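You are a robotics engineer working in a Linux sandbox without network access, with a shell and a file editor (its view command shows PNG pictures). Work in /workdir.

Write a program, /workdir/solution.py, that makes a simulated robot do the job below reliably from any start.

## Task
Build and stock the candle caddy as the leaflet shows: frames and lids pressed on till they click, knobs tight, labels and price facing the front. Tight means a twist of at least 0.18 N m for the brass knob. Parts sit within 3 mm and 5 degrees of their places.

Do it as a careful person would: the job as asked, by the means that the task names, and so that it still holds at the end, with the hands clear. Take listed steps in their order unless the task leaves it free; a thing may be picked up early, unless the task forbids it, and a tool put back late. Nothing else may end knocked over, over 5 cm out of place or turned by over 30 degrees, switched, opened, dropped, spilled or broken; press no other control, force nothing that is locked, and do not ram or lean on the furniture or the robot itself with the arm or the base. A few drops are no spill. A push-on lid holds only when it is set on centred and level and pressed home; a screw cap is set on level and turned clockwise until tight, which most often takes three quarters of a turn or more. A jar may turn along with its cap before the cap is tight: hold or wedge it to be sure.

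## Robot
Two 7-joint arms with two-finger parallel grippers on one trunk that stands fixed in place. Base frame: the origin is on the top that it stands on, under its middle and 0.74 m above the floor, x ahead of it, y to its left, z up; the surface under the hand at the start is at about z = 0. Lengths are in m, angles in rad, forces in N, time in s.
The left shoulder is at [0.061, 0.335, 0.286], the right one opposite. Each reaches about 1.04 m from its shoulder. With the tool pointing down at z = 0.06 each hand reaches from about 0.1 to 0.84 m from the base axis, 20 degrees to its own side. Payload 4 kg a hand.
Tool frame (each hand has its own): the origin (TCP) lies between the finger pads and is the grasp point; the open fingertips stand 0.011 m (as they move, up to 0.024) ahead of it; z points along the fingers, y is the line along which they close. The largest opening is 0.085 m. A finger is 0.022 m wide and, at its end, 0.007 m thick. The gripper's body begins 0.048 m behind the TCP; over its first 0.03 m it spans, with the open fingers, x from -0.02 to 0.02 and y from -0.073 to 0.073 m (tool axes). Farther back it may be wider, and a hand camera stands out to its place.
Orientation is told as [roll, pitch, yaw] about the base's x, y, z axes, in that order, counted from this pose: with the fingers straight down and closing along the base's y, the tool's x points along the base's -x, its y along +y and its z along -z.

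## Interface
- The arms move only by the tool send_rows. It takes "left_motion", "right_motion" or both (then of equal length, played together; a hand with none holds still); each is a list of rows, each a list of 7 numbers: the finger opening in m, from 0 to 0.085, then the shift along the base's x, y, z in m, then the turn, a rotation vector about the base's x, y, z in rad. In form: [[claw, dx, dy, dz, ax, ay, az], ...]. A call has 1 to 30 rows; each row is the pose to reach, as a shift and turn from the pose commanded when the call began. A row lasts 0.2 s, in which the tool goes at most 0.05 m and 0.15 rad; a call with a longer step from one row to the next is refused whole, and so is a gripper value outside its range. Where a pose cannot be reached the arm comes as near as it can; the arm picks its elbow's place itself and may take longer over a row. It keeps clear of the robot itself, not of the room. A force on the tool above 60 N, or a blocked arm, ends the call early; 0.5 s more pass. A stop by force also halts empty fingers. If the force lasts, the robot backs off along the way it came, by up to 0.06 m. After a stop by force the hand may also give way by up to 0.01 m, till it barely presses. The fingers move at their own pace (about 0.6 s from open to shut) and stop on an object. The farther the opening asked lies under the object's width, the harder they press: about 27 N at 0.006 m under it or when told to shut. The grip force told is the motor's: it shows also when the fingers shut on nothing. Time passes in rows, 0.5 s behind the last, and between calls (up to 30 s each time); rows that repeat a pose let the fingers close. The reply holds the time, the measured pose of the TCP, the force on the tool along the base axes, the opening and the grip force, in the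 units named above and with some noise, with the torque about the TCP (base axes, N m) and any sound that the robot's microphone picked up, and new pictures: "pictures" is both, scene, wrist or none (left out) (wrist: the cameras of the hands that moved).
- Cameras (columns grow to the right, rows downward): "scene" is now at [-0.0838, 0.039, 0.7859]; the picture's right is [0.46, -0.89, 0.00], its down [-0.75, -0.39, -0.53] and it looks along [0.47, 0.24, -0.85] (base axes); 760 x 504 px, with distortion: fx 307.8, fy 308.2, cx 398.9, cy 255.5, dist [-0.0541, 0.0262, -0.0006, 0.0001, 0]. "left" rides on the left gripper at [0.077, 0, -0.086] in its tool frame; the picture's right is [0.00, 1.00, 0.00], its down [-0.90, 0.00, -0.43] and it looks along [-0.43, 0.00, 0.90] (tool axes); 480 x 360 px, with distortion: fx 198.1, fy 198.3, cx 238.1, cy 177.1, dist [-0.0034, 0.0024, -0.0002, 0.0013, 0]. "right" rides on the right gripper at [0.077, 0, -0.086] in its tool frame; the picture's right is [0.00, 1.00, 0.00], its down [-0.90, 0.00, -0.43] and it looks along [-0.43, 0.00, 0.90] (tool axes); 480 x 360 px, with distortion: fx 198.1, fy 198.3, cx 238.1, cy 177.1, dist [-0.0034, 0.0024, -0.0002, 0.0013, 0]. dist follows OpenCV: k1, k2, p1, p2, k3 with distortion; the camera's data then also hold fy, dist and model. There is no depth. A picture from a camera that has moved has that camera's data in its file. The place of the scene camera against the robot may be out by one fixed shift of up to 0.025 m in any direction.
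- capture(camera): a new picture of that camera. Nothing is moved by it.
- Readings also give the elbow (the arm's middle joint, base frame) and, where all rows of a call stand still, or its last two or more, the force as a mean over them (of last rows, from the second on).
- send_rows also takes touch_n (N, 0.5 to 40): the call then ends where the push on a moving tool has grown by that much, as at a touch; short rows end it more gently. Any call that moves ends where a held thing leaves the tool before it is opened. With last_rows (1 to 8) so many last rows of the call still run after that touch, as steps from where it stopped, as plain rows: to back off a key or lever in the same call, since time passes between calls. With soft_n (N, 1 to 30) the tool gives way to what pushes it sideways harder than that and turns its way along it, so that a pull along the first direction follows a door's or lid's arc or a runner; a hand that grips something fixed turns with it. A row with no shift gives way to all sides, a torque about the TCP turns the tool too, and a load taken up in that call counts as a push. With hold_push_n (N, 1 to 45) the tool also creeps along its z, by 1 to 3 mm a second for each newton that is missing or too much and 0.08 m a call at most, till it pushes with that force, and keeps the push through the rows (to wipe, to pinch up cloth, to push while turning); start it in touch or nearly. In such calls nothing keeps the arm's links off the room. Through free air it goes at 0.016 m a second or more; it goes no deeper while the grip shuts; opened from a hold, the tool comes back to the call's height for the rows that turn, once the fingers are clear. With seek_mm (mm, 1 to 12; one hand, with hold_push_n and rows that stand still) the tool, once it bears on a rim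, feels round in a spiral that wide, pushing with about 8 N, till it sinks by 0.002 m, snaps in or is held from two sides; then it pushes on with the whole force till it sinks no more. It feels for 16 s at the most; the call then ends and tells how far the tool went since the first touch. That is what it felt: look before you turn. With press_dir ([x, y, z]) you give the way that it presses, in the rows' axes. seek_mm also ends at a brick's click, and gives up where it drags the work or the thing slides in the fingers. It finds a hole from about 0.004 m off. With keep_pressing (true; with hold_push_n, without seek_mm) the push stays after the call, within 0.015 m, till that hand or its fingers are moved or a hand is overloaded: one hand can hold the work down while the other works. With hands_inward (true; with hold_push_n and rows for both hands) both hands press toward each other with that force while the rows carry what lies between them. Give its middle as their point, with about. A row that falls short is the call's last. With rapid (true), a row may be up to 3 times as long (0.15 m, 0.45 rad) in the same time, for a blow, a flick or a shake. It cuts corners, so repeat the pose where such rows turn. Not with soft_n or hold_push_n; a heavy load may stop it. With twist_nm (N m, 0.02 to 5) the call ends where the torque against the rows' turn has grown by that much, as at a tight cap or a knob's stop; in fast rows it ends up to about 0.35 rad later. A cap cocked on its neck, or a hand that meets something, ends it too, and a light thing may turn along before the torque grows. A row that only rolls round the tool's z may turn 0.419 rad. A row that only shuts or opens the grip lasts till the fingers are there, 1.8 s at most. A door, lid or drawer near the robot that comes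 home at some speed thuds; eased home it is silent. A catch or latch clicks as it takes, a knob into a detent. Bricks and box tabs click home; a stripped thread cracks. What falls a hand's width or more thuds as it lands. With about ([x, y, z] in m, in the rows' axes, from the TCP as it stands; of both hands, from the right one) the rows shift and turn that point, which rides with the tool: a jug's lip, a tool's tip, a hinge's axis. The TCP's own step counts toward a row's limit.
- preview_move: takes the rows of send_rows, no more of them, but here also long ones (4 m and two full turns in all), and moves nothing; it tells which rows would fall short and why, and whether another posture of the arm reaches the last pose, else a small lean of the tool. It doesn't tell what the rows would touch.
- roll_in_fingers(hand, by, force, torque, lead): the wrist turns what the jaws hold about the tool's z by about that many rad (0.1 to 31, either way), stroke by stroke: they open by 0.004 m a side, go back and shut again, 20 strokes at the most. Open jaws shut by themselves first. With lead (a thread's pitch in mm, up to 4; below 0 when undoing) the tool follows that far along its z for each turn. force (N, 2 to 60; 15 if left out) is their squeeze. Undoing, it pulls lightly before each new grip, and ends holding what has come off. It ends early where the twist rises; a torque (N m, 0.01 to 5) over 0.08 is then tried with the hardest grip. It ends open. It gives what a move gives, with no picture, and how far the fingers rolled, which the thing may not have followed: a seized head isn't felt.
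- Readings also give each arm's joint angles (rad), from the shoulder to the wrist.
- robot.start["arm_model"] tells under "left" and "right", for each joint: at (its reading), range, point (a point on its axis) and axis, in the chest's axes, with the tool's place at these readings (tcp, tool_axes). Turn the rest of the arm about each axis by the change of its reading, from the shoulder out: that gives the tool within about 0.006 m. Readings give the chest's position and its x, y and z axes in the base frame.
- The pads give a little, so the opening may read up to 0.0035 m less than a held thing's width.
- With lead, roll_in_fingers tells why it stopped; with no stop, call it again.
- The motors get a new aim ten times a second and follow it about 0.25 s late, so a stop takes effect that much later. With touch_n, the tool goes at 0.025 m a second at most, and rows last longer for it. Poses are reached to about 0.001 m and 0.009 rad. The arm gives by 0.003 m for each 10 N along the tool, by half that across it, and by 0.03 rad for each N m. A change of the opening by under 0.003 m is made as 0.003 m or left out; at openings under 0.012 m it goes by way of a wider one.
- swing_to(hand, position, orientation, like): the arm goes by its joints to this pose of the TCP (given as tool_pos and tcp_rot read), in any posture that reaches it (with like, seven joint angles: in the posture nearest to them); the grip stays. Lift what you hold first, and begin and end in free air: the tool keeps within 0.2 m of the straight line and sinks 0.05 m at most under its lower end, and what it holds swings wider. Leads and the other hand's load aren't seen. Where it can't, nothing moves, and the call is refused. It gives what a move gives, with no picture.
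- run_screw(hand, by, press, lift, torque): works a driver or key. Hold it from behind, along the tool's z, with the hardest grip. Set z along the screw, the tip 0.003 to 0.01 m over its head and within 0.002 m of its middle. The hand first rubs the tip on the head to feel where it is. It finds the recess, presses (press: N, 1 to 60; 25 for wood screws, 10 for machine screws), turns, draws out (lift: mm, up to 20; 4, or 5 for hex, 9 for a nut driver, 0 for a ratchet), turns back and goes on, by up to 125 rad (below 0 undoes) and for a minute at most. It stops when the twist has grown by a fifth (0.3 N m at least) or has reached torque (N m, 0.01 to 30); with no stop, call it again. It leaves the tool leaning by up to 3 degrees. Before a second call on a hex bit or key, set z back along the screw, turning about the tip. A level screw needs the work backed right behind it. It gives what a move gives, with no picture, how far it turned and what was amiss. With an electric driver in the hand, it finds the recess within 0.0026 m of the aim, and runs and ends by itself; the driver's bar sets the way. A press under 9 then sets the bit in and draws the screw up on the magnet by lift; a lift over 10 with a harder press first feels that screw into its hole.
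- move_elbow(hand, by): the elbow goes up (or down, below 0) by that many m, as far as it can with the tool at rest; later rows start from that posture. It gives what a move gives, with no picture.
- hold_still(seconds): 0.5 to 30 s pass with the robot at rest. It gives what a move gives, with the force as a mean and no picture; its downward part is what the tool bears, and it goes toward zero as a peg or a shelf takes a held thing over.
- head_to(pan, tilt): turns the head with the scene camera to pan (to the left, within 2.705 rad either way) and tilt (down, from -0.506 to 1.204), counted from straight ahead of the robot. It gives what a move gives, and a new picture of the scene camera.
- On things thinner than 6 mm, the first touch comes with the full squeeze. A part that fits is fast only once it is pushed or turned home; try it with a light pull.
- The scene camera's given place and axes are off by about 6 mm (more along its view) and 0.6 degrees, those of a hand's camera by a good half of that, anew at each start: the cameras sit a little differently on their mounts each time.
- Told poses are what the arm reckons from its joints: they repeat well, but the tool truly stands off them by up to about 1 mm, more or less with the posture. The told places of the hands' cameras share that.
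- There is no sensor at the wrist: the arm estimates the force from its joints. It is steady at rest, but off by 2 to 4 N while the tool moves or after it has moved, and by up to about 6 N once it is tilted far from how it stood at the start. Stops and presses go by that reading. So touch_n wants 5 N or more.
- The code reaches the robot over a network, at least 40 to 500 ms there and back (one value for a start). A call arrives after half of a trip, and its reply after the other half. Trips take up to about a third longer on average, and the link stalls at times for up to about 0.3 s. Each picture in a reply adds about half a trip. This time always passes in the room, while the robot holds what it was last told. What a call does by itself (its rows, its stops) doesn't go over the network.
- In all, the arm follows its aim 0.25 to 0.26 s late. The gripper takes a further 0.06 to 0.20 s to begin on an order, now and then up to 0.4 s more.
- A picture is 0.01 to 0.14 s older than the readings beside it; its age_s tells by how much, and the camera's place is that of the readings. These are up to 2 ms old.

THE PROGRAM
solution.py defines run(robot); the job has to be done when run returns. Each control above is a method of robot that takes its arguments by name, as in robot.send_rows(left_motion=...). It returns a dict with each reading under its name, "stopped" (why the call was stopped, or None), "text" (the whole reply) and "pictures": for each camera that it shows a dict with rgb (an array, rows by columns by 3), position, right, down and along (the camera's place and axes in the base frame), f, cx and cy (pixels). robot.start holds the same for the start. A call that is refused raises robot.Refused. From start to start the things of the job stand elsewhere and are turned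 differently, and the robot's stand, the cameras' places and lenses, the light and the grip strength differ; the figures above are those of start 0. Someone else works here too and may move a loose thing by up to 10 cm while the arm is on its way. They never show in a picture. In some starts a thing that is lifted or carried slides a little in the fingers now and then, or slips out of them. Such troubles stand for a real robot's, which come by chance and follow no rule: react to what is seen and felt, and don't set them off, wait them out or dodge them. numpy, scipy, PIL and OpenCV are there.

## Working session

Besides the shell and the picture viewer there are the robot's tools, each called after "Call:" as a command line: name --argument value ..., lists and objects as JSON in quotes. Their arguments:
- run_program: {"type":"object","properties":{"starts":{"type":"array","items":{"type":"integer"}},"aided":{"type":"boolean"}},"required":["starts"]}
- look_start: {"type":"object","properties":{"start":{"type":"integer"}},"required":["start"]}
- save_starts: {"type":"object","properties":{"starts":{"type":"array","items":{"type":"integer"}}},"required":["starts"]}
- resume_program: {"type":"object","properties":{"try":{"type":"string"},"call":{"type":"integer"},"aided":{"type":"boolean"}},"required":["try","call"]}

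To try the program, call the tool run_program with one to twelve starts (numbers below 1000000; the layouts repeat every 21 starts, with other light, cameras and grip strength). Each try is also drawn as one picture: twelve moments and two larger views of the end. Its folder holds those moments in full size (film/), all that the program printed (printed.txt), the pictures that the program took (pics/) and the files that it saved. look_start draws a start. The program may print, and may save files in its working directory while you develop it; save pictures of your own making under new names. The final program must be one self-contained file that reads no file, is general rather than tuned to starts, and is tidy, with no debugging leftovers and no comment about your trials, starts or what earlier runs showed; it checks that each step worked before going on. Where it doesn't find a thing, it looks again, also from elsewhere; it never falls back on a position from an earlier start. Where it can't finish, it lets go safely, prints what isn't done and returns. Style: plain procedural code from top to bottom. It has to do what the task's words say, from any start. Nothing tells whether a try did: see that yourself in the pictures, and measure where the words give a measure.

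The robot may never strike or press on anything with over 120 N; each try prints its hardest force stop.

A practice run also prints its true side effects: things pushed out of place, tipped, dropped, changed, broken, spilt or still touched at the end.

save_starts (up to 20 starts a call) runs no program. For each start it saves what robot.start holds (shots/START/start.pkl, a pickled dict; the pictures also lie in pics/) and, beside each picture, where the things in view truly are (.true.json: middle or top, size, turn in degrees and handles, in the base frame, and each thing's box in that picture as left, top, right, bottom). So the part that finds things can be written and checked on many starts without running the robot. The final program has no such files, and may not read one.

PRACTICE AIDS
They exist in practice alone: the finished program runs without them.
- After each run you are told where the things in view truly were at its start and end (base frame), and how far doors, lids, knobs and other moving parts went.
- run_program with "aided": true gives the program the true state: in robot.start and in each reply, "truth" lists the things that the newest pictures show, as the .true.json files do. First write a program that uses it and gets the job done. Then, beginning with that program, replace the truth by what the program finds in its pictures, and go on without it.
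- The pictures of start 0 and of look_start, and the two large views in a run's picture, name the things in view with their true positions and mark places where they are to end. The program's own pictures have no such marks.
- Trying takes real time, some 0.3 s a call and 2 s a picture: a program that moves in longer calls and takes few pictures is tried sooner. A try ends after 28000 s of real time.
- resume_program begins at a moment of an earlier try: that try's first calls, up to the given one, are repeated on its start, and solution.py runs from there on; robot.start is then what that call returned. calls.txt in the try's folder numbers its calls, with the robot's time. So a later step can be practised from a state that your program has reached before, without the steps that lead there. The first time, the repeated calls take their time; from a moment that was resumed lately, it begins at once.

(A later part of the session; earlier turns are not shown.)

View /workdir/tmp/a.png

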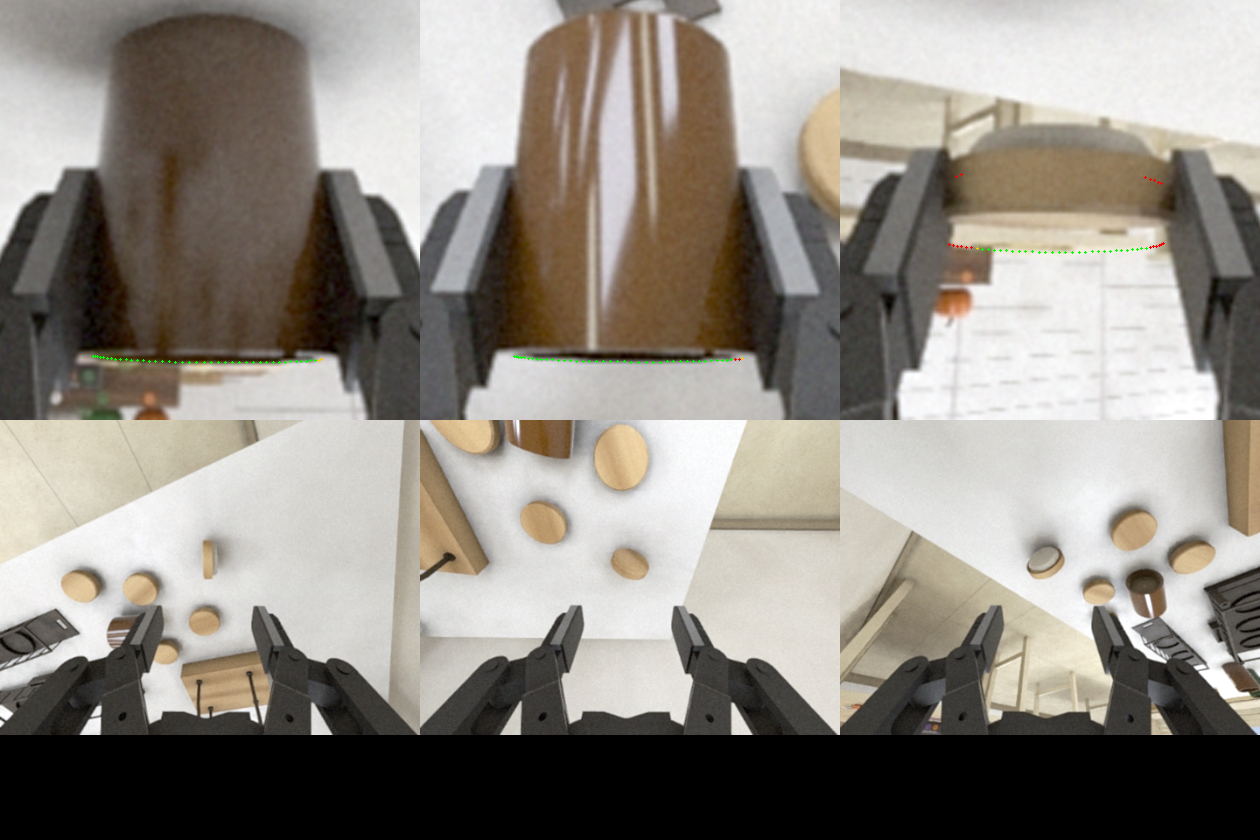

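```bash
cd /workdir; wc -l src/*; cat dev/mk.sh; cat src/10_head.py src/20_solids.py
```

```text
   83 src/10_head.py
   33 src/20_solids.py
  127 src/22_parts.py
  271 src/30_arms.py
  184 src/40_fit.py
   85 src/45_pose.py
  100 src/50_find.py
  244 src/55_look.py
  129 src/60_plan.py
  142 src/70_handle.py
  211 src/80_steps.py
   56 src/90_run.py
 1665 total
#!/bin/bash
# mk.sh: final build; mk.sh log [experiment file]: with logging
cd /workdir
if [ -n "$1" ]; then cat src/*.py dev/log.py $2 > solution.py; else cat src/*.py > solution.py; fi
python3 -m py_compile solution.py && (python3 -m pyflakes solution.py 2>/dev/null | head)
(cd tmp && python3 -c "import runpy; runpy.run_path('../solution.py')")
"""Builds and stocks the candle caddy."""
from collections import namedtuple
from itertools import chain, islice, product

import cv2
import numpy as np
from numpy.linalg import inv as inverse
from scipy.ndimage import gaussian_filter1d
from scipy.spatial.transform import Rotation

PI = np.pi
DOWN = np.diag([-1.0, 1.0, -1.0])      # tool axes with the fingers straight down

# What the program knows while it runs; filled in by run().
state = {}


class Mishap(Exception):
    """Something went wrong; the step has to be begun again."""


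# ---------------------------------------------------------------- geometry

def frame(at=(0, 0, 0), axes=np.eye(3)):
    pose = np.eye(4)
    pose[:3, :3], pose[:3, 3] = axes, at
    return pose


def turn(x=0.0, y=0.0, z=0.0):
    return Rotation.from_rotvec([x, y, z]).as_matrix()


def upright(x, y, z, yaw):
    return frame((x, y, z), turn(z=yaw))


def apply(pose, points):
    return np.asarray(points, float) @ pose[:3, :3].T + pose[:3, 3]


def yaw_of(pose):
    return np.arctan2(pose[1, 0] - pose[0, 1], pose[0, 0] + pose[1, 1])


def lean_of(pose):
    return np.arccos(np.clip(pose[2, 2], -1, 1))


def wrap(angle):
    return (angle + PI) % (2 * PI) - PI


def unit(vector):
    return vector / np.linalg.norm(vector, axis=-1, keepdims=True)


def turn_between(a, b):
    """Rotation vector, in base axes, that takes the axes of pose a to those of pose b."""
    return Rotation.from_matrix(b[:3, :3] @ a[:3, :3].T).as_rotvec()


def distance(a, b):
    return np.linalg.norm(a[:3, 3] - b[:3, 3])


def apart(a, b):
    """The level distance between two poses."""
    return np.linalg.norm(a[:2, 3] - b[:2, 3])


def shifted(pose, by):
    return frame(pose[:3, 3] + by, pose[:3, :3])


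def above(pose, height):
    return shifted(pose, (0, 0, height))


def around(count):
    return np.arange(count) * 2 * PI / count


# ---------------------------------------------------------------- shapes of the parts

# Colours as shares of the table's colour. Nothing is measured against "unknown".
PAINTS = {"table": (1.0, 1.0, 1.0), "iron": (0.29, 0.28, 0.27), "hole": (0.08, 0.08, 0.08),
          "oak": (0.88, 0.72, 0.48), "walnut": (0.52, 0.35, 0.28), "brass": (0.72, 0.52, 0.1),
          "brown": (0.33, 0.22, 0.13), "green": (0.24, 0.32, 0.23), "wax": (0.6, 0.55, 0.45),
          "label": (0.92, 0.9, 0.84), "steel": (0.6, 0.6, 0.6), "slate": (0.17, 0.17, 0.17),
          "unknown": (0.0, 0.0, 0.0)}
PAINT_INDEX = {name: i for i, name in enumerate(PAINTS)}
COLOURS = np.array(list(PAINTS.values()))


def block(x, y, z, paint):
    """A box given by its three ranges."""
    ranges = np.array([x, y, z], float)
    return {"pose": frame(ranges.mean(1)), "half": np.abs(ranges[:, 1] - ranges[:, 0]) / 2,
            "round": False, "bore": 0.0, "paint": PAINT_INDEX[paint]}


def rod(a, b, radius, paint, bore=0.0):
    """A cylinder from a to b, a tube if it has a bore."""
    a, b = np.array(a, float), np.array(b, float)
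    z = unit(b - a)
    x = unit(np.cross((0, 1, 0) if abs(z[1]) < 0.9 else (1, 0, 0), z))
    return {"pose": frame((a + b) / 2, np.column_stack([x, np.cross(z, x), z])),
            "half": np.array([radius, radius, np.linalg.norm(b - a) / 2]),
            "round": True, "bore": bore, "paint": PAINT_INDEX[paint]}


def disc(x, y, z, radius, paint, bore=0.0):
    return rod((x, y, z[0]), (x, y, z[1]), radius, paint, bore)
```

```bash
cd /workdir; cat src/22_parts.py src/30_arms.py
```

```text
def fence(half_x, half_y, foot, top):
    """A rail on balusters round a tray."""
    solids = []
    for side in (-1, 1):
        solids += [rod((-half_x, side * half_y, top), (half_x, side * half_y, top), 0.0018, "iron"),
                   rod((side * half_x, -half_y, top), (side * half_x, half_y, top), 0.0018, "iron")]
        solids += [disc(x, side * half_y, (foot, top), 0.0008, "iron") for x in np.linspace(-half_x, half_x, 9)]
    return solids


def jar(colour):
    """A candle; its glossy side mirrors the table, so only rim and wax show their edges."""
    return [disc(0, 0, (0.0476, 0.0625), 0.0235, colour, bore=0.0204), disc(0, 0, (0, 0.0484), 0.0205, "wax"),
            disc(0, 0, (0, 0.0612), 0.0236, "unknown", bore=0.0233)]


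def label(colour):
    """A candle's label and the glass round it: skins that reach by an arc to either side of the front."""
    return [dict(disc(0, 0, (0.022, 0.0525), 0.0238, "label"), arc=0.762),
            dict(disc(0, 0, (0.008, 0.0605), 0.0237, colour), arc=1.15)]


# Each part stands on z = 0 of its own frame. The caddy's length is x, and its front faces -y.
SIDES = (-1, 1)
POST_X, POST_Y = 0.145, 0.042
SHAPES = {
    "base": [block((-0.14, 0.14), (-0.05, 0.05), (0.010, 0.0117), "iron"),
             block((-0.0358, 0.0358), (-0.064, -0.05), (0.004, 0.018), "iron"),
             block((-0.0315, 0.0315), (-0.0606, -0.0546), (0.0179, 0.01805), "hole")]
    + fence(0.128, 0.047, 0.0117, 0.0347)
    + [block((i * 0.138, i * 0.152), (-0.05, 0.05), (0, 0.011), "iron") for i in SIDES]
    + [disc(i * POST_X, j * POST_Y, (0.011, 0.036), 0.0062, "iron") for i in SIDES for j in SIDES]
    + [disc(i * POST_X, j * POST_Y, (0.0359, 0.03605), 0.0032, "hole") for i in SIDES for j in SIDES],
    "tier": [block((-0.1403, 0.1403), (-0.029, 0.029), (0, 0.003), "iron")]
    + fence(0.1206, 0.028, 0.003, 0.025)
    + [block((i * 0.1497, i * 0.158), (-0.029, 0.029), (0, 0.003), "iron") for i in SIDES]
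    + [block((i * 0.13, i * 0.155), (j * 0.0097, j * 0.0288), (0, 0.003), "iron") for i in SIDES for j in SIDES],
    "frame": [block((-0.003, 0.003), (-0.008, 0.008), (0.1155, 0.2225), "iron"),
              block((-0.006, 0.006), (-0.029, 0.029), (0.110, 0.1157), "iron"),
              disc(0, 0, (0.2225, 0.25), 0.003, "steel")]
    + [disc(0, j * POST_Y, (0, 0.057), 0.0026, "iron") for j in SIDES]
    + [disc(0, j * POST_Y, (0.022, 0.0257), 0.0056, "iron") for j in SIDES]
    + [rod((0, j * POST_Y, 0.057), (0, j * 0.0225, 0.110), 0.0026, "iron") for j in SIDES],
    "bar": [block((-0.163, 0.163), (-0.0109, 0.0109), (0, 0.0158), "walnut")]
    + [disc(i * POST_X, 0, (0.0157, 0.01585), 0.0049, "hole") for i in SIDES],
    "brown candle": jar("brown"),
    "green candle": jar("green"),
    "lid": [disc(0, 0, (0.007, 0.0158), 0.0245, "oak"), disc(0, 0, (0.0158, 0.017), 0.0233, "oak"),
            disc(0, 0, (0, 0.007), 0.019, "unknown")],
    "knob": [disc(0, 0, (0, 0.019), 0.0125, "brass"), disc(0, 0, (0.019, 0.024), 0.0083, "brass")],
    "sign": [block((-0.03, 0.03), (-0.002, 0.002), (0, 0.034), "oak"),
             block((-0.03, 0.03), (-0.0021, -0.002), (0, 0.034), "slate")],
    "stand": [block((-0.0398, 0.0398), (-0.0198, 0.0198), (0, 0.0176), "oak")],
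    "rack": [block((-0.073, 0.073), (-0.06, 0.06), (0, 0.028), "oak")],
}


def family(kind):
    return kind.split()[-1]


def is_round(kind):
    return all(solid["round"] for solid in SHAPES[kind])


def tip_of(gap):
    """How far the fingertips stand ahead of the tool point."""
    return 0.011 + 0.013 * (1 - min(gap / 0.085, 1) ** 2.3)


def hand_solids(gap):
    """Fingers, linkage, body, wrist and camera, in the tool's frame."""
    tip, inner = tip_of(gap), gap / 2
    solids = [disc(0, 0, (-0.15, -0.078), 0.04, "unknown"), disc(0, 0, (-0.35, -0.14), 0.047, "unknown"),
              block((-0.02, 0.02), (-0.064 - gap / 9, 0.064 + gap / 9), (-0.1, -0.048), "unknown"),
              block((0.03, 0.1), (-0.05, 0.05), (-0.14, -0.09), "unknown")]
    for side in SIDES:
        solids += [block((-0.011, 0.011), (side * inner, side * (inner + 0.008)), (tip - 0.02, tip), "unknown"),
                   block((-0.012, 0.012), (side * inner, side * (inner + 0.015)), (tip - 0.04, tip - 0.018), "unknown"),
                   block((-0.02, 0.02), (side * (inner - 0.004), side * (inner + 0.03)), (-0.05, tip - 0.038), "unknown")]
    return solids


def surface_points(solids, spacing=0.007):
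    """Points spread over the surfaces of solids."""
    clouds = []
    for solid in solids:
        half = solid["half"]
        grid = np.stack(np.meshgrid(*(np.linspace(-1, 1, int(2 * h / spacing) + 2) for h in half)), -1).reshape(-1, 3)
        grid = grid[np.abs(grid).max(1) == 1]
        if solid["round"]:
            grid[:, :2] *= np.abs(grid[:, :2]).max(1, keepdims=True) / (np.hypot(grid[:, :1], grid[:, 1:2]) + 1e-9)
        clouds.append(apply(solid["pose"], grid * half))
    cloud = np.vstack(clouds)
    return cloud[np.unique(np.round(cloud / 0.003), axis=0, return_index=True)[1]]


def bounds_of(points):
    return block(*zip(points.min(0), points.max(0)), "unknown")


def gaps_to(solids, points):
    """How far each point lies from the nearest of some solids; below zero inside one."""
    gaps = np.full(len(points), np.inf)
    for solid in solids:
        local = np.abs(apply(inverse(solid["pose"]), points))
        if solid["round"]:
            beyond = np.column_stack([np.hypot(local[:, 0], local[:, 1]), local[:, 2]]) - solid["half"][1:]
        else:
            beyond = local - solid["half"]
        gaps = np.minimum(gaps, np.linalg.norm(np.maximum(beyond, 0), axis=1) + np.minimum(beyond.max(1), 0))
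    return gaps


SURFACES = {kind: surface_points(solids) for kind, solids in SHAPES.items()}
BOUNDS = {kind: bounds_of(points) for kind, points in SURFACES.items()}


def middle_of(kind, pose):
    return frame((pose @ BOUNDS[kind]["pose"])[:3, 3])


def resting(kind, axes):
    """The pose of a part that rests on the table with its axes turned so, and its middle over the origin."""
    points = SURFACES[kind] @ axes.T
    return frame((*-(points.min(0) + points.max(0))[:2] / 2, -points[:, 2].min()), axes)

# ---------------------------------------------------------------- moving the arms

HANDS = ("left", "right")
UPPER_ARM, FOREARM, WRIST_TO_TOOL = 0.42, 0.314, 0.31
OPEN = 0.085
CLEAR_HEIGHT = 0.38                    # a hand this high passes over everything on the table
TOUCH = 6


def call(control, **arguments):
    """Uses one of the robot's controls and keeps its readings."""
    try:
        reply = getattr(state["robot"], control)(**arguments)
    except state["robot"].Refused as refusal:
        raise Mishap(f"{control} was refused: {refusal}") from None
    state["readings"].update(reply)
    state["heard"] += str(reply.get("heard", ""))
    load = state["load"]
    if load:
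        put(load["thing"], tool(load["hand"]) @ load["held"])
    return reply


def put(thing, pose):
    """Notes a thing's new pose; what stands in or on it goes along."""
    for other in state["things"]:
        if other["support"] is thing:
            put(other, pose @ inverse(thing["pose"]) @ other["pose"])
    thing["pose"] = pose


def reading(hand, name):
    return np.array(state["readings"][hand + "_" + name], float)


def tool(hand):
    return frame(reading(hand, "tool_pos"), Rotation.from_euler("xyz", reading(hand, "tcp_rot")).as_matrix() @ DOWN)


def pointing(at, heading, lean=0.0):
    """A tool pose with the camera on the side of heading; the hand leans to that side by lean."""
    return frame(at, turn(z=heading + PI) @ turn(y=-lean) @ DOWN)


def heading_of(pose):
    return np.arctan2(pose[1, 0], pose[0, 0])


def posture(hand, pose):
    """The joint angles for a tool pose with the elbow up, or None if that is out of easy reach."""
    wrist = pose[:3, 3] - WRIST_TO_TOOL * pose[:3, 2] - state["shoulder"][hand]
    reach = np.linalg.norm(wrist)
    if not 0.255 < reach < 0.712:
        return None
    bearing = np.arctan2(wrist[1], wrist[0])
    elbow = np.arccos((reach ** 2 - UPPER_ARM ** 2 - FOREARM ** 2) / (2 * UPPER_ARM * FOREARM))
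    slope = np.arccos(wrist[2] / reach) + np.arccos((reach ** 2 + FOREARM ** 2 - UPPER_ARM ** 2) / (2 * reach * FOREARM))
    local = (turn(z=bearing) @ turn(y=slope)).T @ pose[:3, :3]
    twist, bend = np.arctan2(local[1, 2], local[0, 2]), np.arccos(local[2, 2])
    roll = np.arctan2(-local[2, 1], local[2, 0])
    if not (0.25 < bend < 1.95 and abs(roll) < 2.85 and abs(twist) < PI / 2):
        return None
    mirror = 1 if hand == "left" else -1
    return np.array([-mirror * bearing, slope - elbow, 0, elbow, mirror * twist, bend, mirror * roll])


def follow(hand, poses, gap=None, **options):
    """Sends the tool through poses, one row each. Returns whether a touch ended the move."""
    state["gap"][hand] = state["gap"][hand] if gap is None else gap
    for first in range(0, len(poses), 21):
        aim, some = state["aim"][hand], poses[first:first + 21]
        rows = [[float(v) for v in (state["gap"][hand], *(pose[:3, 3] - aim[:3, 3]), *turn_between(aim, pose))]
                for pose in some]
        stopped = call("send_rows", **{hand + "_motion": rows}, **options)["stopped"]
        now = tool(hand)
        miss = max(distance(now, some[-1]), 0.1 * np.linalg.norm(turn_between(now, some[-1])))
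        state["aim"][hand] = now if stopped or miss > 0.0015 else some[-1]
        if state["load"] and not holding():
            raise Mishap(f"the {state['load']['thing']['kind']} has slipped out")
        if stopped and "touch_n" in options:
            return True
        if (stopped or miss > 0.02) and "hold_push_n" not in options:
            raise Mishap(stopped or f"the {hand} hand fell short")
    return False


def holding():
    load = state["load"]
    return bool(load) and reading(load["hand"], "finger_gap") > load["width"] - 0.005


def line(start, goal, step=0.04):
    """Poses on the straight way from start to goal."""
    rotation = turn_between(start, goal)
    count = int(max(distance(start, goal) / step, np.linalg.norm(rotation) / 0.13)) + 1
    return [frame(start[:3, 3] + share * (goal[:3, 3] - start[:3, 3]), turn(*(share * rotation)) @ start[:3, :3])
            for share in np.arange(1, count + 1) / count]


def glide(hand, goal, step=0.04, **options):
    return follow(hand, line(state["aim"][hand], goal, step), **options)


def settle(hand, goal, within, point=(0, 0, 0)):
    """Trims what the arm misses goal by, as it shows at a point that rides with the tool."""
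    for _ in range(3):
        miss, twist = apply(goal, point) - apply(tool(hand), point), turn_between(tool(hand), goal)
        twist *= np.linalg.norm(twist) > 0.007
        if np.linalg.norm(miss[:2]) < within and not twist.any():
            break
        aim = state["aim"][hand]
        axes = turn(*(0.8 * twist)) @ aim[:3, :3]
        glide(hand, frame(apply(aim, point) + 0.8 * miss - axes @ point, axes))


def lower(hand, goal, **options):
    """Goes level to above goal and then down to it."""
    aim = state["aim"][hand]
    over = above(goal, max(0, aim[2, 3] - goal[2, 3]))
    return follow(hand, line(aim, over) + line(over, goal, 0.02), **options)


def rise(hand, by):
    glide(hand, above(state["aim"][hand], by), 0.02)


def set_gap(hand, gap):
    """Opens or shuts the fingers; returns the opening that they come to."""
    follow(hand, [state["aim"][hand]], gap)
    return float(reading(hand, "finger_gap"))


def polar(hand, pose):
    """Radius, bearing and height of a tool pose round its shoulder, and its roll, pitch and yaw."""
    x, y, _ = pose[:3, 3] - state["shoulder"][hand]
    angles = Rotation.from_matrix(pose[:3, :3] @ DOWN).as_euler("xyz")
    joints = posture(hand, pose)
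    roll = (reading(hand, "joint angles") if joints is None else joints)[6] * (1 if hand == "left" else -1)
    middle = np.arctan2(y, x) - PI - roll
    return np.array([np.hypot(x, y), np.arctan2(y, x), pose[2, 3], *angles[:2], middle + wrap(angles[2] - middle)])


def pose_at(hand, corner):
    radius, bearing, height, *angles = corner
    at = state["shoulder"][hand][:2] + radius * np.array([np.cos(bearing), np.sin(bearing)])
    return frame((*at, height), Rotation.from_euler("xyz", angles).as_matrix() @ DOWN)


def arc(hand, corners):
    """Poses along a path given by polar corners."""
    poses = []
    for a, b in zip(corners, corners[1:]):
        length = np.linalg.norm((b - a)[:3] * (1, max(a[0], b[0]), 1))
        count = int(np.ceil(max(length / 0.04, np.linalg.norm((b - a)[3:]) / 0.12) - 0.01))
        poses += [pose_at(hand, corner) for corner in np.linspace(a, b, count + 1)[1:]]
    return poses


def rests_on(thing, other):
    """Whether a thing is the other, or stands in or on it."""
    return thing is not None and (thing is other or rests_on(thing["support"], other))


def obstacles(but=None):
    """Points on the fixtures and on all things but one and what that carries."""
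    return np.vstack([state["fixtures"]] + [apply(thing["pose"], SURFACES[thing["kind"]])
                                            for thing in state["things"] if not rests_on(thing, but)])


def corners_of(solids):
    return np.vstack([apply(solid["pose"], CORNERS * solid["half"]) for solid in solids])


def over_table(solids, pose):
    return apply(pose, corners_of(solids))[:, 2].min()


def clearance(solids, pose, points):
    """The room between points and solids that ride on a tool at pose."""
    local, corners = apply(inverse(pose), points), corners_of(solids)
    close = np.all((local > corners.min(0) - 0.05) & (local < corners.max(0) + 0.05), axis=1)
    return gaps_to(solids, local[close]).min(initial=0.05)


def moving_solids(hand, load):
    """A hand and what it holds, in the tool's frame."""
    if not load:
        return hand_solids(state["gap"][hand])
    box = BOUNDS[load["thing"]["kind"]]
    return hand_solids(load["width"]) + [dict(box, pose=load["held"] @ box["pose"])]


def detours(a, b):
    """Corners between two polar ones: first plain ways up, round and down, then ways picked at random."""
    lowest = max(a[2], b[2])
    for margin in (0.03, 0.015):
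        for height in np.arange(lowest, 0.56, 0.03):
            for most, least in ((1, 0), (0.52, 0.28), (0.42, 0.36), (0.3, 0.2)):
                yield margin, [np.r_[np.clip(end[0], least, most), end[1], height, end[3:]] for end in (a, b)]
    chance = np.random.default_rng(0)
    for _ in range(600):
        up, down = (end + chance.uniform(-1, 1, 6) * (0.08, 0.1, 0, 0, 0, 0) * chance.integers(2)
                    + (0, 0, chance.uniform(0, 0.25), 0, 0, 0) for end in (a, b))
        via = a + (b - a) * chance.uniform(size=6)
        via[[0, 2]] = chance.uniform(0.25, 0.62), lowest + chance.uniform(0, 0.2)
        yield 0.015, [up, via, down]


def route(hand, start, goal, load=None):
    """A clear way from start to goal for a hand and its load, or None."""
    solids, points = moving_solids(hand, load), obstacles(load and load["thing"])
    a, b = polar(hand, start), polar(hand, goal)

    def room_at(pose):
        return min(clearance(solids, pose, points), over_table(solids, pose))

    rooms = [room_at(start), room_at(goal)]
    for margin, corners in detours(a, b):
        poses = arc(hand, [a, *corners, b])
        joints = [posture(hand, pose) for pose in poses[2:]]
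        if any(angles is None for angles in joints) or np.abs(np.diff(joints, axis=0)).max(initial=0) > 1:
            continue
        if all(room_at(pose) > min([margin] + [
                room - 0.002 + 0.15 * apart(pose, end) for room, end in zip(rooms, (start, goal))]) for pose in poses):
            return poses or [goal]
    return None


def swing(hand, goal):
    """Lifts the empty hand clear and takes it by its joints to a high pose, with the elbow up."""
    now = polar(hand, state["aim"][hand])
    if now[2] < CLEAR_HEIGHT - 0.01:
        clear = pose_at(hand, np.r_[np.clip(now[0], 0.25, 0.45), now[1], CLEAR_HEIGHT, now[3:]])
        follow(hand, route(hand, state["aim"][hand], clear) or line(state["aim"][hand], clear))
    stopped = call("swing_to", hand=hand, position=goal[:3, 3].tolist(), like=posture(hand, goal).tolist(),
                   orientation=Rotation.from_matrix(goal[:3, :3] @ DOWN).as_euler("xyz").tolist())["stopped"]
    state["aim"][hand] = tool(hand)
    if stopped:
        raise Mishap(stopped)


def park(hand):
    """Raises an arm out of the other's way."""
    if hand not in state["parked"]:
        bearing = 0.0 if hand == "right" else 1.0
        at = state["shoulder"][hand][:2] + 0.36 * np.array([np.cos(bearing), np.sin(bearing)])
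        swing(hand, pointing((*at, 0.66), bearing, -0.6))
        state["parked"].add(hand)


def travel(hand, goal, gap=None):
    """Takes a hand to goal, clear of everything, while the other is parked."""
    park(HANDS[hand == "left"])
    state["gap"][hand] = state["gap"][hand] if gap is None else gap
    wrist = apply(tool(hand), (0, 0, -WRIST_TO_TOOL)) - state["shoulder"][hand]
    aside = (reading(hand, "elbow") - state["shoulder"][hand]) @ unit(np.cross(wrist, (0, 0, 1)))
    if hand not in state["parked"] and abs(aside) > 0.13:
        call("move_elbow", hand=hand, by=0.2)
    poses = None if hand in state["parked"] else route(hand, state["aim"][hand], goal, state["load"])
    if poses is None and not state["load"]:
        end = polar(hand, goal)
        high = pose_at(hand, np.r_[np.clip(end[0], 0.3, 0.42), end[1], max(end[2], CLEAR_HEIGHT), 0, 0, end[5]])
        if posture(hand, high) is None:
            high = pointing(high[:3, 3], end[1])
        state["parked"].discard(hand)
        swing(hand, high)
        poses = route(hand, state["aim"][hand], goal)
    if poses is None:
        raise Mishap(f"the {hand} hand has no clear way")
    follow(hand, poses)
```

```bash
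cd /workdir; cat src/40_fit.py src/45_pose.py src/50_find.py
```

```text
# ---------------------------------------------------------------- fitting shapes to pictures

CORNERS = np.array([(x, y, z) for x in (-1, 1) for y in (-1, 1) for z in (-1, 1)], float)
SWELL = -0.1                           # pixels by which dark things seem larger


def project(view, points, camera=None):
    """Pixels of base-frame points."""
    q = apply(inverse(view["camera"] if camera is None else camera), points)
    depth = np.maximum(q[..., 2], 1e-3)
    x, y = np.clip(q[..., 0] / depth, -2, 2), np.clip(q[..., 1] / depth, -2, 2)
    k1, k2, p1, p2, k3 = view["dist"]
    r2 = x * x + y * y
    gain = 1 + r2 * (k1 + r2 * (k2 + r2 * k3))
    lens = view["lens"]
    return np.stack([lens[0, 0] * (x * gain + 2 * p1 * x * y + p2 * (r2 + 2 * x * x)) + lens[0, 2],
                     lens[1, 1] * (y * gain + p1 * (r2 + 2 * y * y) + 2 * p2 * x * y) + lens[1, 2]], -1)


def rays_of(view, pixels):
    flat = cv2.undistortPoints(pixels.reshape(-1, 1, 2).astype(float), view["lens"], view["dist"])[:, 0]
    return unit(np.column_stack([flat, np.ones(len(flat))]) @ view["camera"][:3, :3].T)


def in_picture(view, pixels, margin):
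    rows, columns = view["rgb"].shape[:2]
    return np.all((pixels > margin) & (pixels < np.array([columns, rows]) - 1 - margin), -1)


def sample(picture, pixels):
    """The picture's values at a 2-d array of pixels."""
    pixels = pixels.astype(np.float32)
    return cv2.remap(picture, pixels[..., 0], pixels[..., 1], cv2.INTER_CUBIC, borderMode=cv2.BORDER_REPLICATE)


def round_span(origin, rays, radius):
    a = rays[:, 0] ** 2 + rays[:, 1] ** 2
    b = rays[:, :2] @ origin[:2]
    square = b * b - a * (origin[:2] @ origin[:2] - radius ** 2)
    root = np.sqrt(np.where(square > 0, square, np.nan))
    return (-b - root) / a, (-b + root) / a


def cast(view, scene, pixels):
    """Paint and distance of the first solid behind each pixel. A scene is a list of (solids, pose)."""
    flat = pixels.reshape(-1, 2)
    rays, eye = rays_of(view, flat), view["camera"][:3, 3]
    paint, depth = np.zeros(len(flat), int), np.full(len(flat), np.inf)
    for solids, pose in scene:
        poses = pose @ np.array([solid["pose"] for solid in solids])
        halves = np.array([solid["half"] for solid in solids])
        outlines = project(view, np.einsum("sij,skj->ski", poses[:, :3, :3], halves[:, None] * CORNERS)
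                           + poses[:, None, :3, 3])
        for solid, place, low, high in zip(solids, poses, outlines.min(1) - 4, outlines.max(1) + 4):
            some = np.flatnonzero((flat[:, 0] > low[0]) & (flat[:, 0] < high[0])
                                  & (flat[:, 1] > low[1]) & (flat[:, 1] < high[1]))
            if len(some) == 0:
                continue
            origin, local = (eye - place[:3, 3]) @ place[:3, :3], rays[some] @ place[:3, :3] + 1e-12
            a, b = (-solid["half"] - origin) / local, (solid["half"] - origin) / local
            enter, leave = np.minimum(a, b).max(1), np.maximum(a, b).min(1)
            if solid["round"]:
                a, b = round_span(origin, local, solid["half"][0])
                enter, leave = np.maximum(enter, a), np.minimum(leave, b)
            if "arc" in solid:
                in_front = -(origin[1] + a * local[:, 1]) > solid["half"][0] * np.cos(solid["arc"])
                enter = np.where((enter == a) & in_front, enter, np.inf)
            if solid["bore"]:
                a, b = round_span(origin, local, solid["bore"])
                enter = np.where((enter > a) & (enter < b), b, enter)
            hit = (enter < leave) & (enter > 0) & (enter < depth[some])
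            paint[some[hit]], depth[some[hit]] = solid["paint"], enter[hit]
    return paint.reshape(pixels.shape[:-1]), depth.reshape(pixels.shape[:-1])


def edges_of(solid, eye, focal):
    """Points on a solid's edges (in shares of its half sizes), their directions, and a wire's half width."""
    half, points, directions = solid["half"], [], []
    pixel = np.linalg.norm(eye) / focal
    spacing = 2.5 * pixel

    def line(through, axis):
        count = int(max(1, 2 * half[axis] / spacing))
        along = np.tile(np.array(through, float), (count, 1))
        along[:, axis] = (np.arange(count) + 0.5) * 2 / count - 1
        points.append(along)
        directions.append(np.tile(np.eye(3)[axis], (count, 1)))

    if "arc" in solid:
        angles = np.linspace(-0.9, 0.9, int(2 * solid["arc"] * half[0] / spacing) + 2) * solid["arc"]
        x, y = np.sin(angles), -np.cos(angles)
        for side in SIDES:
            points.append(np.column_stack([x, y, np.full(len(x), side)]))
            directions.append(np.column_stack([-y, x, np.zeros(len(x))]))
            line((side * np.sin(solid["arc"]), -np.cos(solid["arc"]), 0), 2)
    elif solid["round"]:
        for radius in (r for r in (half[0], solid["bore"]) if r > 2 * pixel):
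            angles = np.linspace(0, 2 * PI, int(max(10, 2 * PI * radius / spacing)), endpoint=False)
            x, y = np.cos(angles), np.sin(angles)
            for end in (-1, 1):
                points.append(np.column_stack([x * radius / half[0], y * radius / half[0], np.full(len(x), end)]))
                directions.append(np.column_stack([-y, x, np.zeros(len(x))]))
        for side in (-1, 1):
            angle = np.arctan2(eye[1], eye[0]) + side * np.arccos(min(1, half[0] / np.hypot(*eye[:2])))
            line((np.cos(angle), np.sin(angle), 0), 2)
    else:
        for axis in range(3):
            for corner in CORNERS[CORNERS[:, axis] > 0]:
                line(corner, axis)
    steps = sum(map(len, points))
    if solid["round"] and half[0] < min(2.5 * pixel, half[2]):
        line((0, 0, 0), 2)
    points = np.vstack(points)
    return points, np.vstack(directions), np.where(np.arange(len(points)) < steps, 0.0, half[0])


def expected_edges(view, solids, pose, others):
    """The places where a part should show a clear step of colour, or a thin wire, in a view."""
    eye, focal = view["camera"][:3, 3], view["lens"][0, 0]
    parts = []
    for index, solid in enumerate(solids):
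        shares, directions, wire = edges_of(solid, apply(inverse(pose @ solid["pose"]), eye), focal)
        parts.append((apply(solid["pose"], shares * solid["half"]), directions @ solid["pose"][:3, :3].T, wire,
                      shares, np.full(len(wire), index)))
    points, directions, wire, shares, owner = (np.concatenate(column) for column in zip(*parts))
    world = apply(pose, points)
    pixels = project(view, world)
    along = project(view, apply(pose, points + 1e-4 * directions)) - pixels
    away = np.linalg.norm(world - eye, axis=1)
    scene = [(solids, pose)] + others
    keep = np.flatnonzero(in_picture(view, pixels, 5) & (np.linalg.norm(along, axis=1) * away > 2e-5 * focal))
    if len(keep):
        keep = keep[cast(view, scene, pixels[keep])[1] > away[keep] - 0.0005 - 4 * wire[keep]]
    if len(keep) == 0:
        return None
    normal = unit(along[keep])[:, ::-1] * (1, -1)
    width = np.linalg.norm(project(view, world[keep] + wire[keep, None] * unit(
        np.cross(directions[keep] @ pose[:3, :3].T, world[keep] - eye))) - pixels[keep], axis=1)
    steps = np.array([-3.0, -2.0, -1.0, -0.1, 0.1, 1.0, 2.0, 3.0])
    offsets = steps + np.sign(steps) * 1.15 * width[:, None]
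    paint = cast(view, scene, pixels[keep, None] + offsets[..., None] * normal[:, None])[0]
    own = np.array([solid["paint"] for solid in solids])[owner[keep]]
    before, after = paint[:, 0], np.where(width > 0, own, paint[:, -1])
    contrast = COLOURS[after] - COLOURS[before]
    clean = (paint[:, :4] == paint[:, :1]).all(1) & (paint[:, 4:] == paint[:, -1:]).all(1)
    clean &= np.where(width > 0, paint[:, 0] == paint[:, -1], True) & (paint != PAINT_INDEX["unknown"]).all(1)
    light = np.minimum(COLOURS[before].sum(1), COLOURS[after].sum(1)) > 1.3
    contrast -= light[:, None] * contrast.mean(1, keepdims=True)       # shade is as dark as these: go by hue
    clean &= np.linalg.norm(contrast, axis=1) > np.where(light, 0.15, 0.3)
    if not clean.any():
        return None
    keep = keep[clean]
    return {"points": points[keep], "pixels": pixels[keep], "normal": normal[clean], "width": width[clean],
            "contrast": contrast[clean], "shares": shares[keep], "owner": owner[keep]}


def find_edges(view, edges, reach):
    """Searches across each expected edge; adds where the picture has it and whether it was there."""
    offsets = np.arange(-reach - 4, reach + 4.1, 0.5)
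    normal = edges["normal"]
    across = edges["pixels"][:, None] + offsets[None, :, None] * normal[:, None]
    along = (normal[:, ::-1] * (1, -1))[:, None]
    colours = sum(sample(view["rgb"], across + side * along) for side in (-0.8, 0, 0.8)) / 3
    profile = np.einsum("nkc,nc->nk", colours, edges["contrast"]) / (edges["contrast"] ** 2).sum(1)[:, None]
    step = 7 * gaussian_filter1d(profile, 1.6, axis=1, order=1, mode="nearest")
    ridge = -22 * gaussian_filter1d(profile, 2.6, axis=1, order=2, mode="nearest")
    response = np.where(edges["width"][:, None] > 0, ridge, step)
    peaks = (response >= np.roll(response, 1, 1)) & (response > np.roll(response, -1, 1)) & (np.abs(offsets) <= reach)
    merit = np.where(peaks, np.minimum(response, 0.7) * (1 - 0.5 * (offsets / reach) ** 2), 0)
    best, rows = np.clip(merit.argmax(1), 1, len(offsets) - 2), np.arange(len(normal))
    left, middle, right = (response[rows, best + k] for k in (-1, 0, 1))
    found = (merit.max(1) > 0) & (middle > 0.18)
    offset = offsets[best] + 0.25 * (left - right) / np.minimum(left - 2 * middle + right, -1e-6)
    offset = np.where(found, offset, 0)
    return dict(edges, found=found, target=edges["pixels"] + offset[:, None] * normal,
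                swell=np.where(edges["width"] > 0, 0, np.sign(edges["contrast"].sum(1).round(3))))


def misses(view, edges, pose, swell, camera=None):
    """Pixels by which the found edges lie off the part's; dark things seem larger by swell."""
    pixels = project(view, apply(pose, edges["points"]), camera)
    return ((edges["target"] - pixels) * edges["normal"]).sum(1) - swell * edges["swell"]



FIXED = 1e-5                           # the spread of what is known


def nudge(change):
    return frame(change[:3], turn(*change[3:]))


def solve(residuals, change, spread, scale, worth=60):
    """Robust least squares for a small change, whose parts are expected within their spread.

    Neighbouring edges err alike, so all residuals together count as worth independent ones."""
    for _ in range(4):
        misfit = residuals(change)
        slopes = np.column_stack([(residuals(change + step) - misfit) / 1e-5 for step in 1e-5 * np.eye(len(change))])
        weights = min(1, worth / len(misfit)) / (scale ** 2 + misfit ** 2) / (1 + (misfit / (3 * scale)) ** 2)
        change = change - np.linalg.solve((slopes.T * weights) @ slopes + np.diag(spread ** -2.0),
                                          (slopes.T * weights) @ misfit + change / spread ** 2)
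    return change


def fast_in(thing, other):
    return thing["support"] is other and thing.get("fast", False)


def surroundings(view, thing):
    """What may hide a thing in a view, or lie behind it."""
    near = [other for other in state["things"] if other is not thing and not fast_in(other, thing) and (
        in_picture(view, project(view, apply(other["pose"], SURFACES[other["kind"]][::20])), -20).any())]
    return [(hand_solids(view["gap"]), view["tool"])] + [(SHAPES[other["kind"]], other["pose"]) for other in near]


def solids_of(thing):
    """A thing's shape as far as it is known, with its label and with the parts that are fast in it."""
    solids = SHAPES[thing["kind"]]
    if family(thing["kind"]) == "candle" and thing.get("front"):
        solids = solids + label(thing["kind"].split()[0])
    return solids + [dict(solid, pose=inverse(thing["pose"]) @ other["pose"] @ solid["pose"])
                     for other in state["things"] if fast_in(other, thing) for solid in SHAPES[other["kind"]]]


def fit(views, thing, spread, pivot, change):
    """Moves a thing's pose onto the edges in views, by about spread along and round the pivot's axes.

    Begins at a guessed change. Returns the pose, the share of the expected edges that are there, and their number."""
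    rest, solids = inverse(pivot) @ thing["pose"], solids_of(thing)
    spread, scenes = np.array(spread), [surroundings(view, thing) for view in views]
    if is_round(thing["kind"]) and abs(thing["pose"][2, 2]) > 0.95:
        spread[5] = FIXED
    for reach in (5, 3, 2):
        expected = [expected_edges(view, solids, pivot @ nudge(change) @ rest, scene) for view, scene in zip(views, scenes)]
        edges = [(view, find_edges(view, some, reach)) for view, some in zip(views, expected) if some]
        found = np.concatenate([np.zeros(0, bool)] + [some["found"] for _, some in edges])
        if found.sum() < 8:
            return thing["pose"], 0.0, 0

        def misfits(c):
            return np.concatenate([misses(view, some, pivot @ nudge(c) @ rest, SWELL) for view, some in edges])[found]

        change = solve(misfits, change, spread, reach / 6)
    count = (np.abs(misfits(change)) < 0.8).sum()
    return pivot @ nudge(change) @ rest, count / len(found), count


def take_view(hand):
    """A picture from a hand's camera at rest, with the table's colour as white."""
    call("hold_still", seconds=0.5)
    picture = call("capture", camera=hand)["pictures"][hand]
    u, _, v = np.linalg.svd(np.column_stack([picture[axis] for axis in ("right", "down", "along")]))
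    told = frame(picture["position"], u @ v)
    view = {"rgb": np.array(picture["rgb"], np.float32), "told": told, "camera": told @ state["mount"][hand],
            "tool": tool(hand), "gap": float(reading(hand, "finger_gap")), "dist": np.array(picture["dist"], float),
            "lens": np.array([[picture["f"], 0, picture["cx"]], [0, picture["fy"], picture["cy"]], [0, 0, 1]], float)}
    return whiten(view)


def whiten(view):
    rows, columns = view["rgb"].shape[:2]
    pixels = np.stack(np.meshgrid(np.arange(0, columns, 6), np.arange(0, rows, 6)), -1).reshape(-1, 2)
    rays, eye = rays_of(view, pixels), view["camera"][:3, 3]
    x, y, _ = (eye - rays * eye[2] / np.minimum(rays[:, 2:], -1e-3)).T
    table = (x > 0.05) & (x < 0.6) & (y > -0.3) & (y < 0.78)
    colours = view["rgb"][pixels[:, 1], pixels[:, 0]][table | (table.mean() < 0.15)]
    brightness = colours.sum(1)
    return dict(view, rgb=view["rgb"] / np.median(colours[brightness >= np.percentile(brightness, 78)], axis=0))

# ---------------------------------------------------------------- finding things on the table

# Mean and spread of log brightness, log red/green and log green/blue, with the table as white.
TINTS = {"table": ((-0.15, 0.0, 0.01), (0.25, 0.03, 0.05)), "floor": ((-0.2, 0.03, 0.15), (0.2, 0.03, 0.05)),
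         "iron": ((-1.35, 0.07, 0.1), (0.35, 0.05, 0.08)), "brown": ((-0.95, 0.22, 0.18), (0.35, 0.07, 0.09)),
         "green": ((-0.95, -0.1, 0.13), (0.35, 0.06, 0.09)), "oak": ((-0.4, 0.19, 0.33), (0.2, 0.045, 0.06)),
         "brass": ((-0.6, 0.23, 0.85), (0.35, 0.08, 0.25)), "wax": ((-0.42, 0.09, 0.18), (0.15, 0.025, 0.035))}
# How each kind looks from above: at which height it shows its outline, in which tints, and its least score.
LOOKS = {"base": (0.0109, ("iron",), 0.55), "tier": (0.002, ("iron",), 0.55), "bar": (0.012, ("brown",), 0.45),
         "rack": (0.026, ("oak",), 0.45), "stand": (0.015, ("oak",), 0.45), "lid": (0.015, ("oak",), 0.6),
         "knob": (0.014, ("brass",), 0.4), "candle": (0.045, ("brown", "green", "wax"), 0.43),
         "frame": (0.006, ("iron",), 0.3), "sign": (0.002, ("iron", "oak"), 0.3)}
CELL = 0.004
GRID = np.stack(np.meshgrid(np.arange(0.0, 0.74, CELL), np.arange(-0.42, 0.86, CELL)), -1)
TABLE_TOP = (np.linalg.norm(GRID, axis=2) > 0.08) & (GRID[..., 0] < 0.66)


def tints_in(view):
    """For each pixel the odds of each tint, and whether the gripper and the things known in the view leave it free."""
    if "tints" not in view:
        rgb = cv2.GaussianBlur(view["rgb"], (0, 0), 0.6) + 0.02
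        features = np.log(np.stack([rgb.mean(2), rgb[..., 0] / rgb[..., 1], rgb[..., 1] / rgb[..., 2]], -1))
        odds = {name: (1 + (((features - mean) / spread) ** 2).sum(2) / 6) ** -4.5 / np.prod(spread)
                for name, (mean, spread) in TINTS.items()}
        total = sum(odds.values()) + 1
        view["tints"] = {name: (odd / total).astype(np.float32) for name, odd in odds.items()}
        rows, columns = rgb.shape[:2]
        pixels = np.stack(np.meshgrid(np.arange(2, columns, 4), np.arange(2, rows, 4)), -1)
        free = np.isinf(cast(view, [(hand_solids(view["gap"]), view["tool"])] + view.get("known", []), pixels)[1])
        view["free"] = cv2.resize(cv2.erode(free.astype(np.float32), np.ones((3, 3))), (columns, rows))
    return view["tints"], view["free"]


def share_at(views, tints, points):
    """The share of the tints at a 2-d array of points, as the views have it together, and how well each is seen."""
    total, weights = 0, 0
    for view in views:
        odds, free = tints_in(view)
        pixels, eye = project(view, points), view["camera"][:3, 3]
        weight = (sample(free, pixels) > 0.9) * in_picture(view, pixels, 2) * (
            eye[2] / np.linalg.norm(points - eye, axis=2)) ** 4
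        total, weights = total + weight * sample(sum(odds[tint] for tint in tints), pixels), weights + weight
    return (total / (weights + 1e-6)).astype(np.float32), weights


def sightings(views, kind, axes=np.eye(3)):
    """Poses at which the views show the outline of a kind with its axes turned so, each with a score, the best first."""
    height, tints, _ = LOOKS[family(kind)]
    rest, radius = resting(kind, axes), np.linalg.norm(np.abs(axes[:2]) @ BOUNDS[kind]["half"])
    height = height if axes[2, 2] > 0.5 else middle_of(kind, rest)[2, 3]
    share, weights = share_at(views, tints, np.dstack([GRID, np.full(GRID.shape[:2], height)]))
    size = int((radius + 0.02) / CELL)
    x, y = np.meshgrid(*[CELL * np.arange(-size, size + 1)] * 2)
    beyond = gaps_to(SHAPES[kind], apply(inverse(rest), np.dstack([x, y, 0 * x + height])).reshape(-1, 3))
    inside, band = np.clip(0.3 - beyond / CELL, 0, 1), (beyond > 0.004) & (beyond < 0.016)
    pattern = (inside / inside.sum() - band / band.sum()).reshape(x.shape)
    yaws = [0.0] if is_round(kind) and abs(axes[2, 2]) > 0.5 else around(int(2 * PI * radius / 0.008))
    scores = [cv2.filter2D(share, -1, cv2.warpAffine(
        pattern, cv2.getRotationMatrix2D((size, size), -np.degrees(yaw), 1), x.shape), borderType=cv2.BORDER_CONSTANT)
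        for yaw in yaws]
    score, turned = np.max(scores, 0) * (weights > 0.02) * TABLE_TOP, np.argmax(scores, 0)
    peaks = np.argwhere((score > 0.15) & (score == cv2.dilate(score, np.ones((9, 9)))))
    found = [(score[i, j], upright(*GRID[i, j], 0, yaws[turned[i, j]]) @ rest) for i, j in peaks]
    return sorted(found, key=lambda sighting: -sighting[0])


def mean_share(views, tints, pose, x, y, z):
    """The share of the tints in a box, given by its ranges in a thing's frame."""
    points = np.stack(np.meshgrid(*(np.linspace(*span, 5) for span in (x, y, z))), -1).reshape(5, -1, 3)
    share, weights = share_at(views, tints, apply(pose, points))
    return (share * weights).sum() / (weights.sum() + 1e-6)


def colour_fits(views, kind, pose):
    """Whether a candle at a pose has the colour of a kind."""
    green, brown = (mean_share(views, (tint,), pose, (-0.018, 0.018), (-0.018, 0.018), (0.005, 0.05))
                    for tint in ("green", "brown"))
    return family(kind) != "candle" or (green > 0.6 * brown) == (kind == "green candle")


def holder_in_front(views, pose):
    """The base's pose, turned so that its sign holder is where the views show it."""
    return max((pose @ frame((0, shift, 0), turn(z=flip)) for flip in (0, PI) for shift in (-0.004, 0, 0.004)),
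               key=lambda p: mean_share(views, ("iron",), p, (-0.025, 0.025), (-0.062, -0.056), (0.01, 0.016))
               - mean_share(views, ("iron",), p, (-0.025, 0.025), (0.056, 0.062), (0.01, 0.016)) - apart(p, pose))


def taken(pose, things):
    """Whether one of the things stands at a place."""
    return any(gaps_to([BOUNDS[thing["kind"]]], apply(inverse(thing["pose"]), [(*pose[:2, 3], 0.01)])) < 0.008
               for thing in things)


def spot(views, kind, known):
    """The upright sightings of a kind that none of the known things explains, the best first."""
    poses = [pose for score, pose in sightings(views, kind)
             if score > LOOKS[family(kind)][2] and not taken(pose, known) and colour_fits(views, kind, pose)]
    return [holder_in_front(views, pose) for pose in poses] if kind == "base" else poses
```

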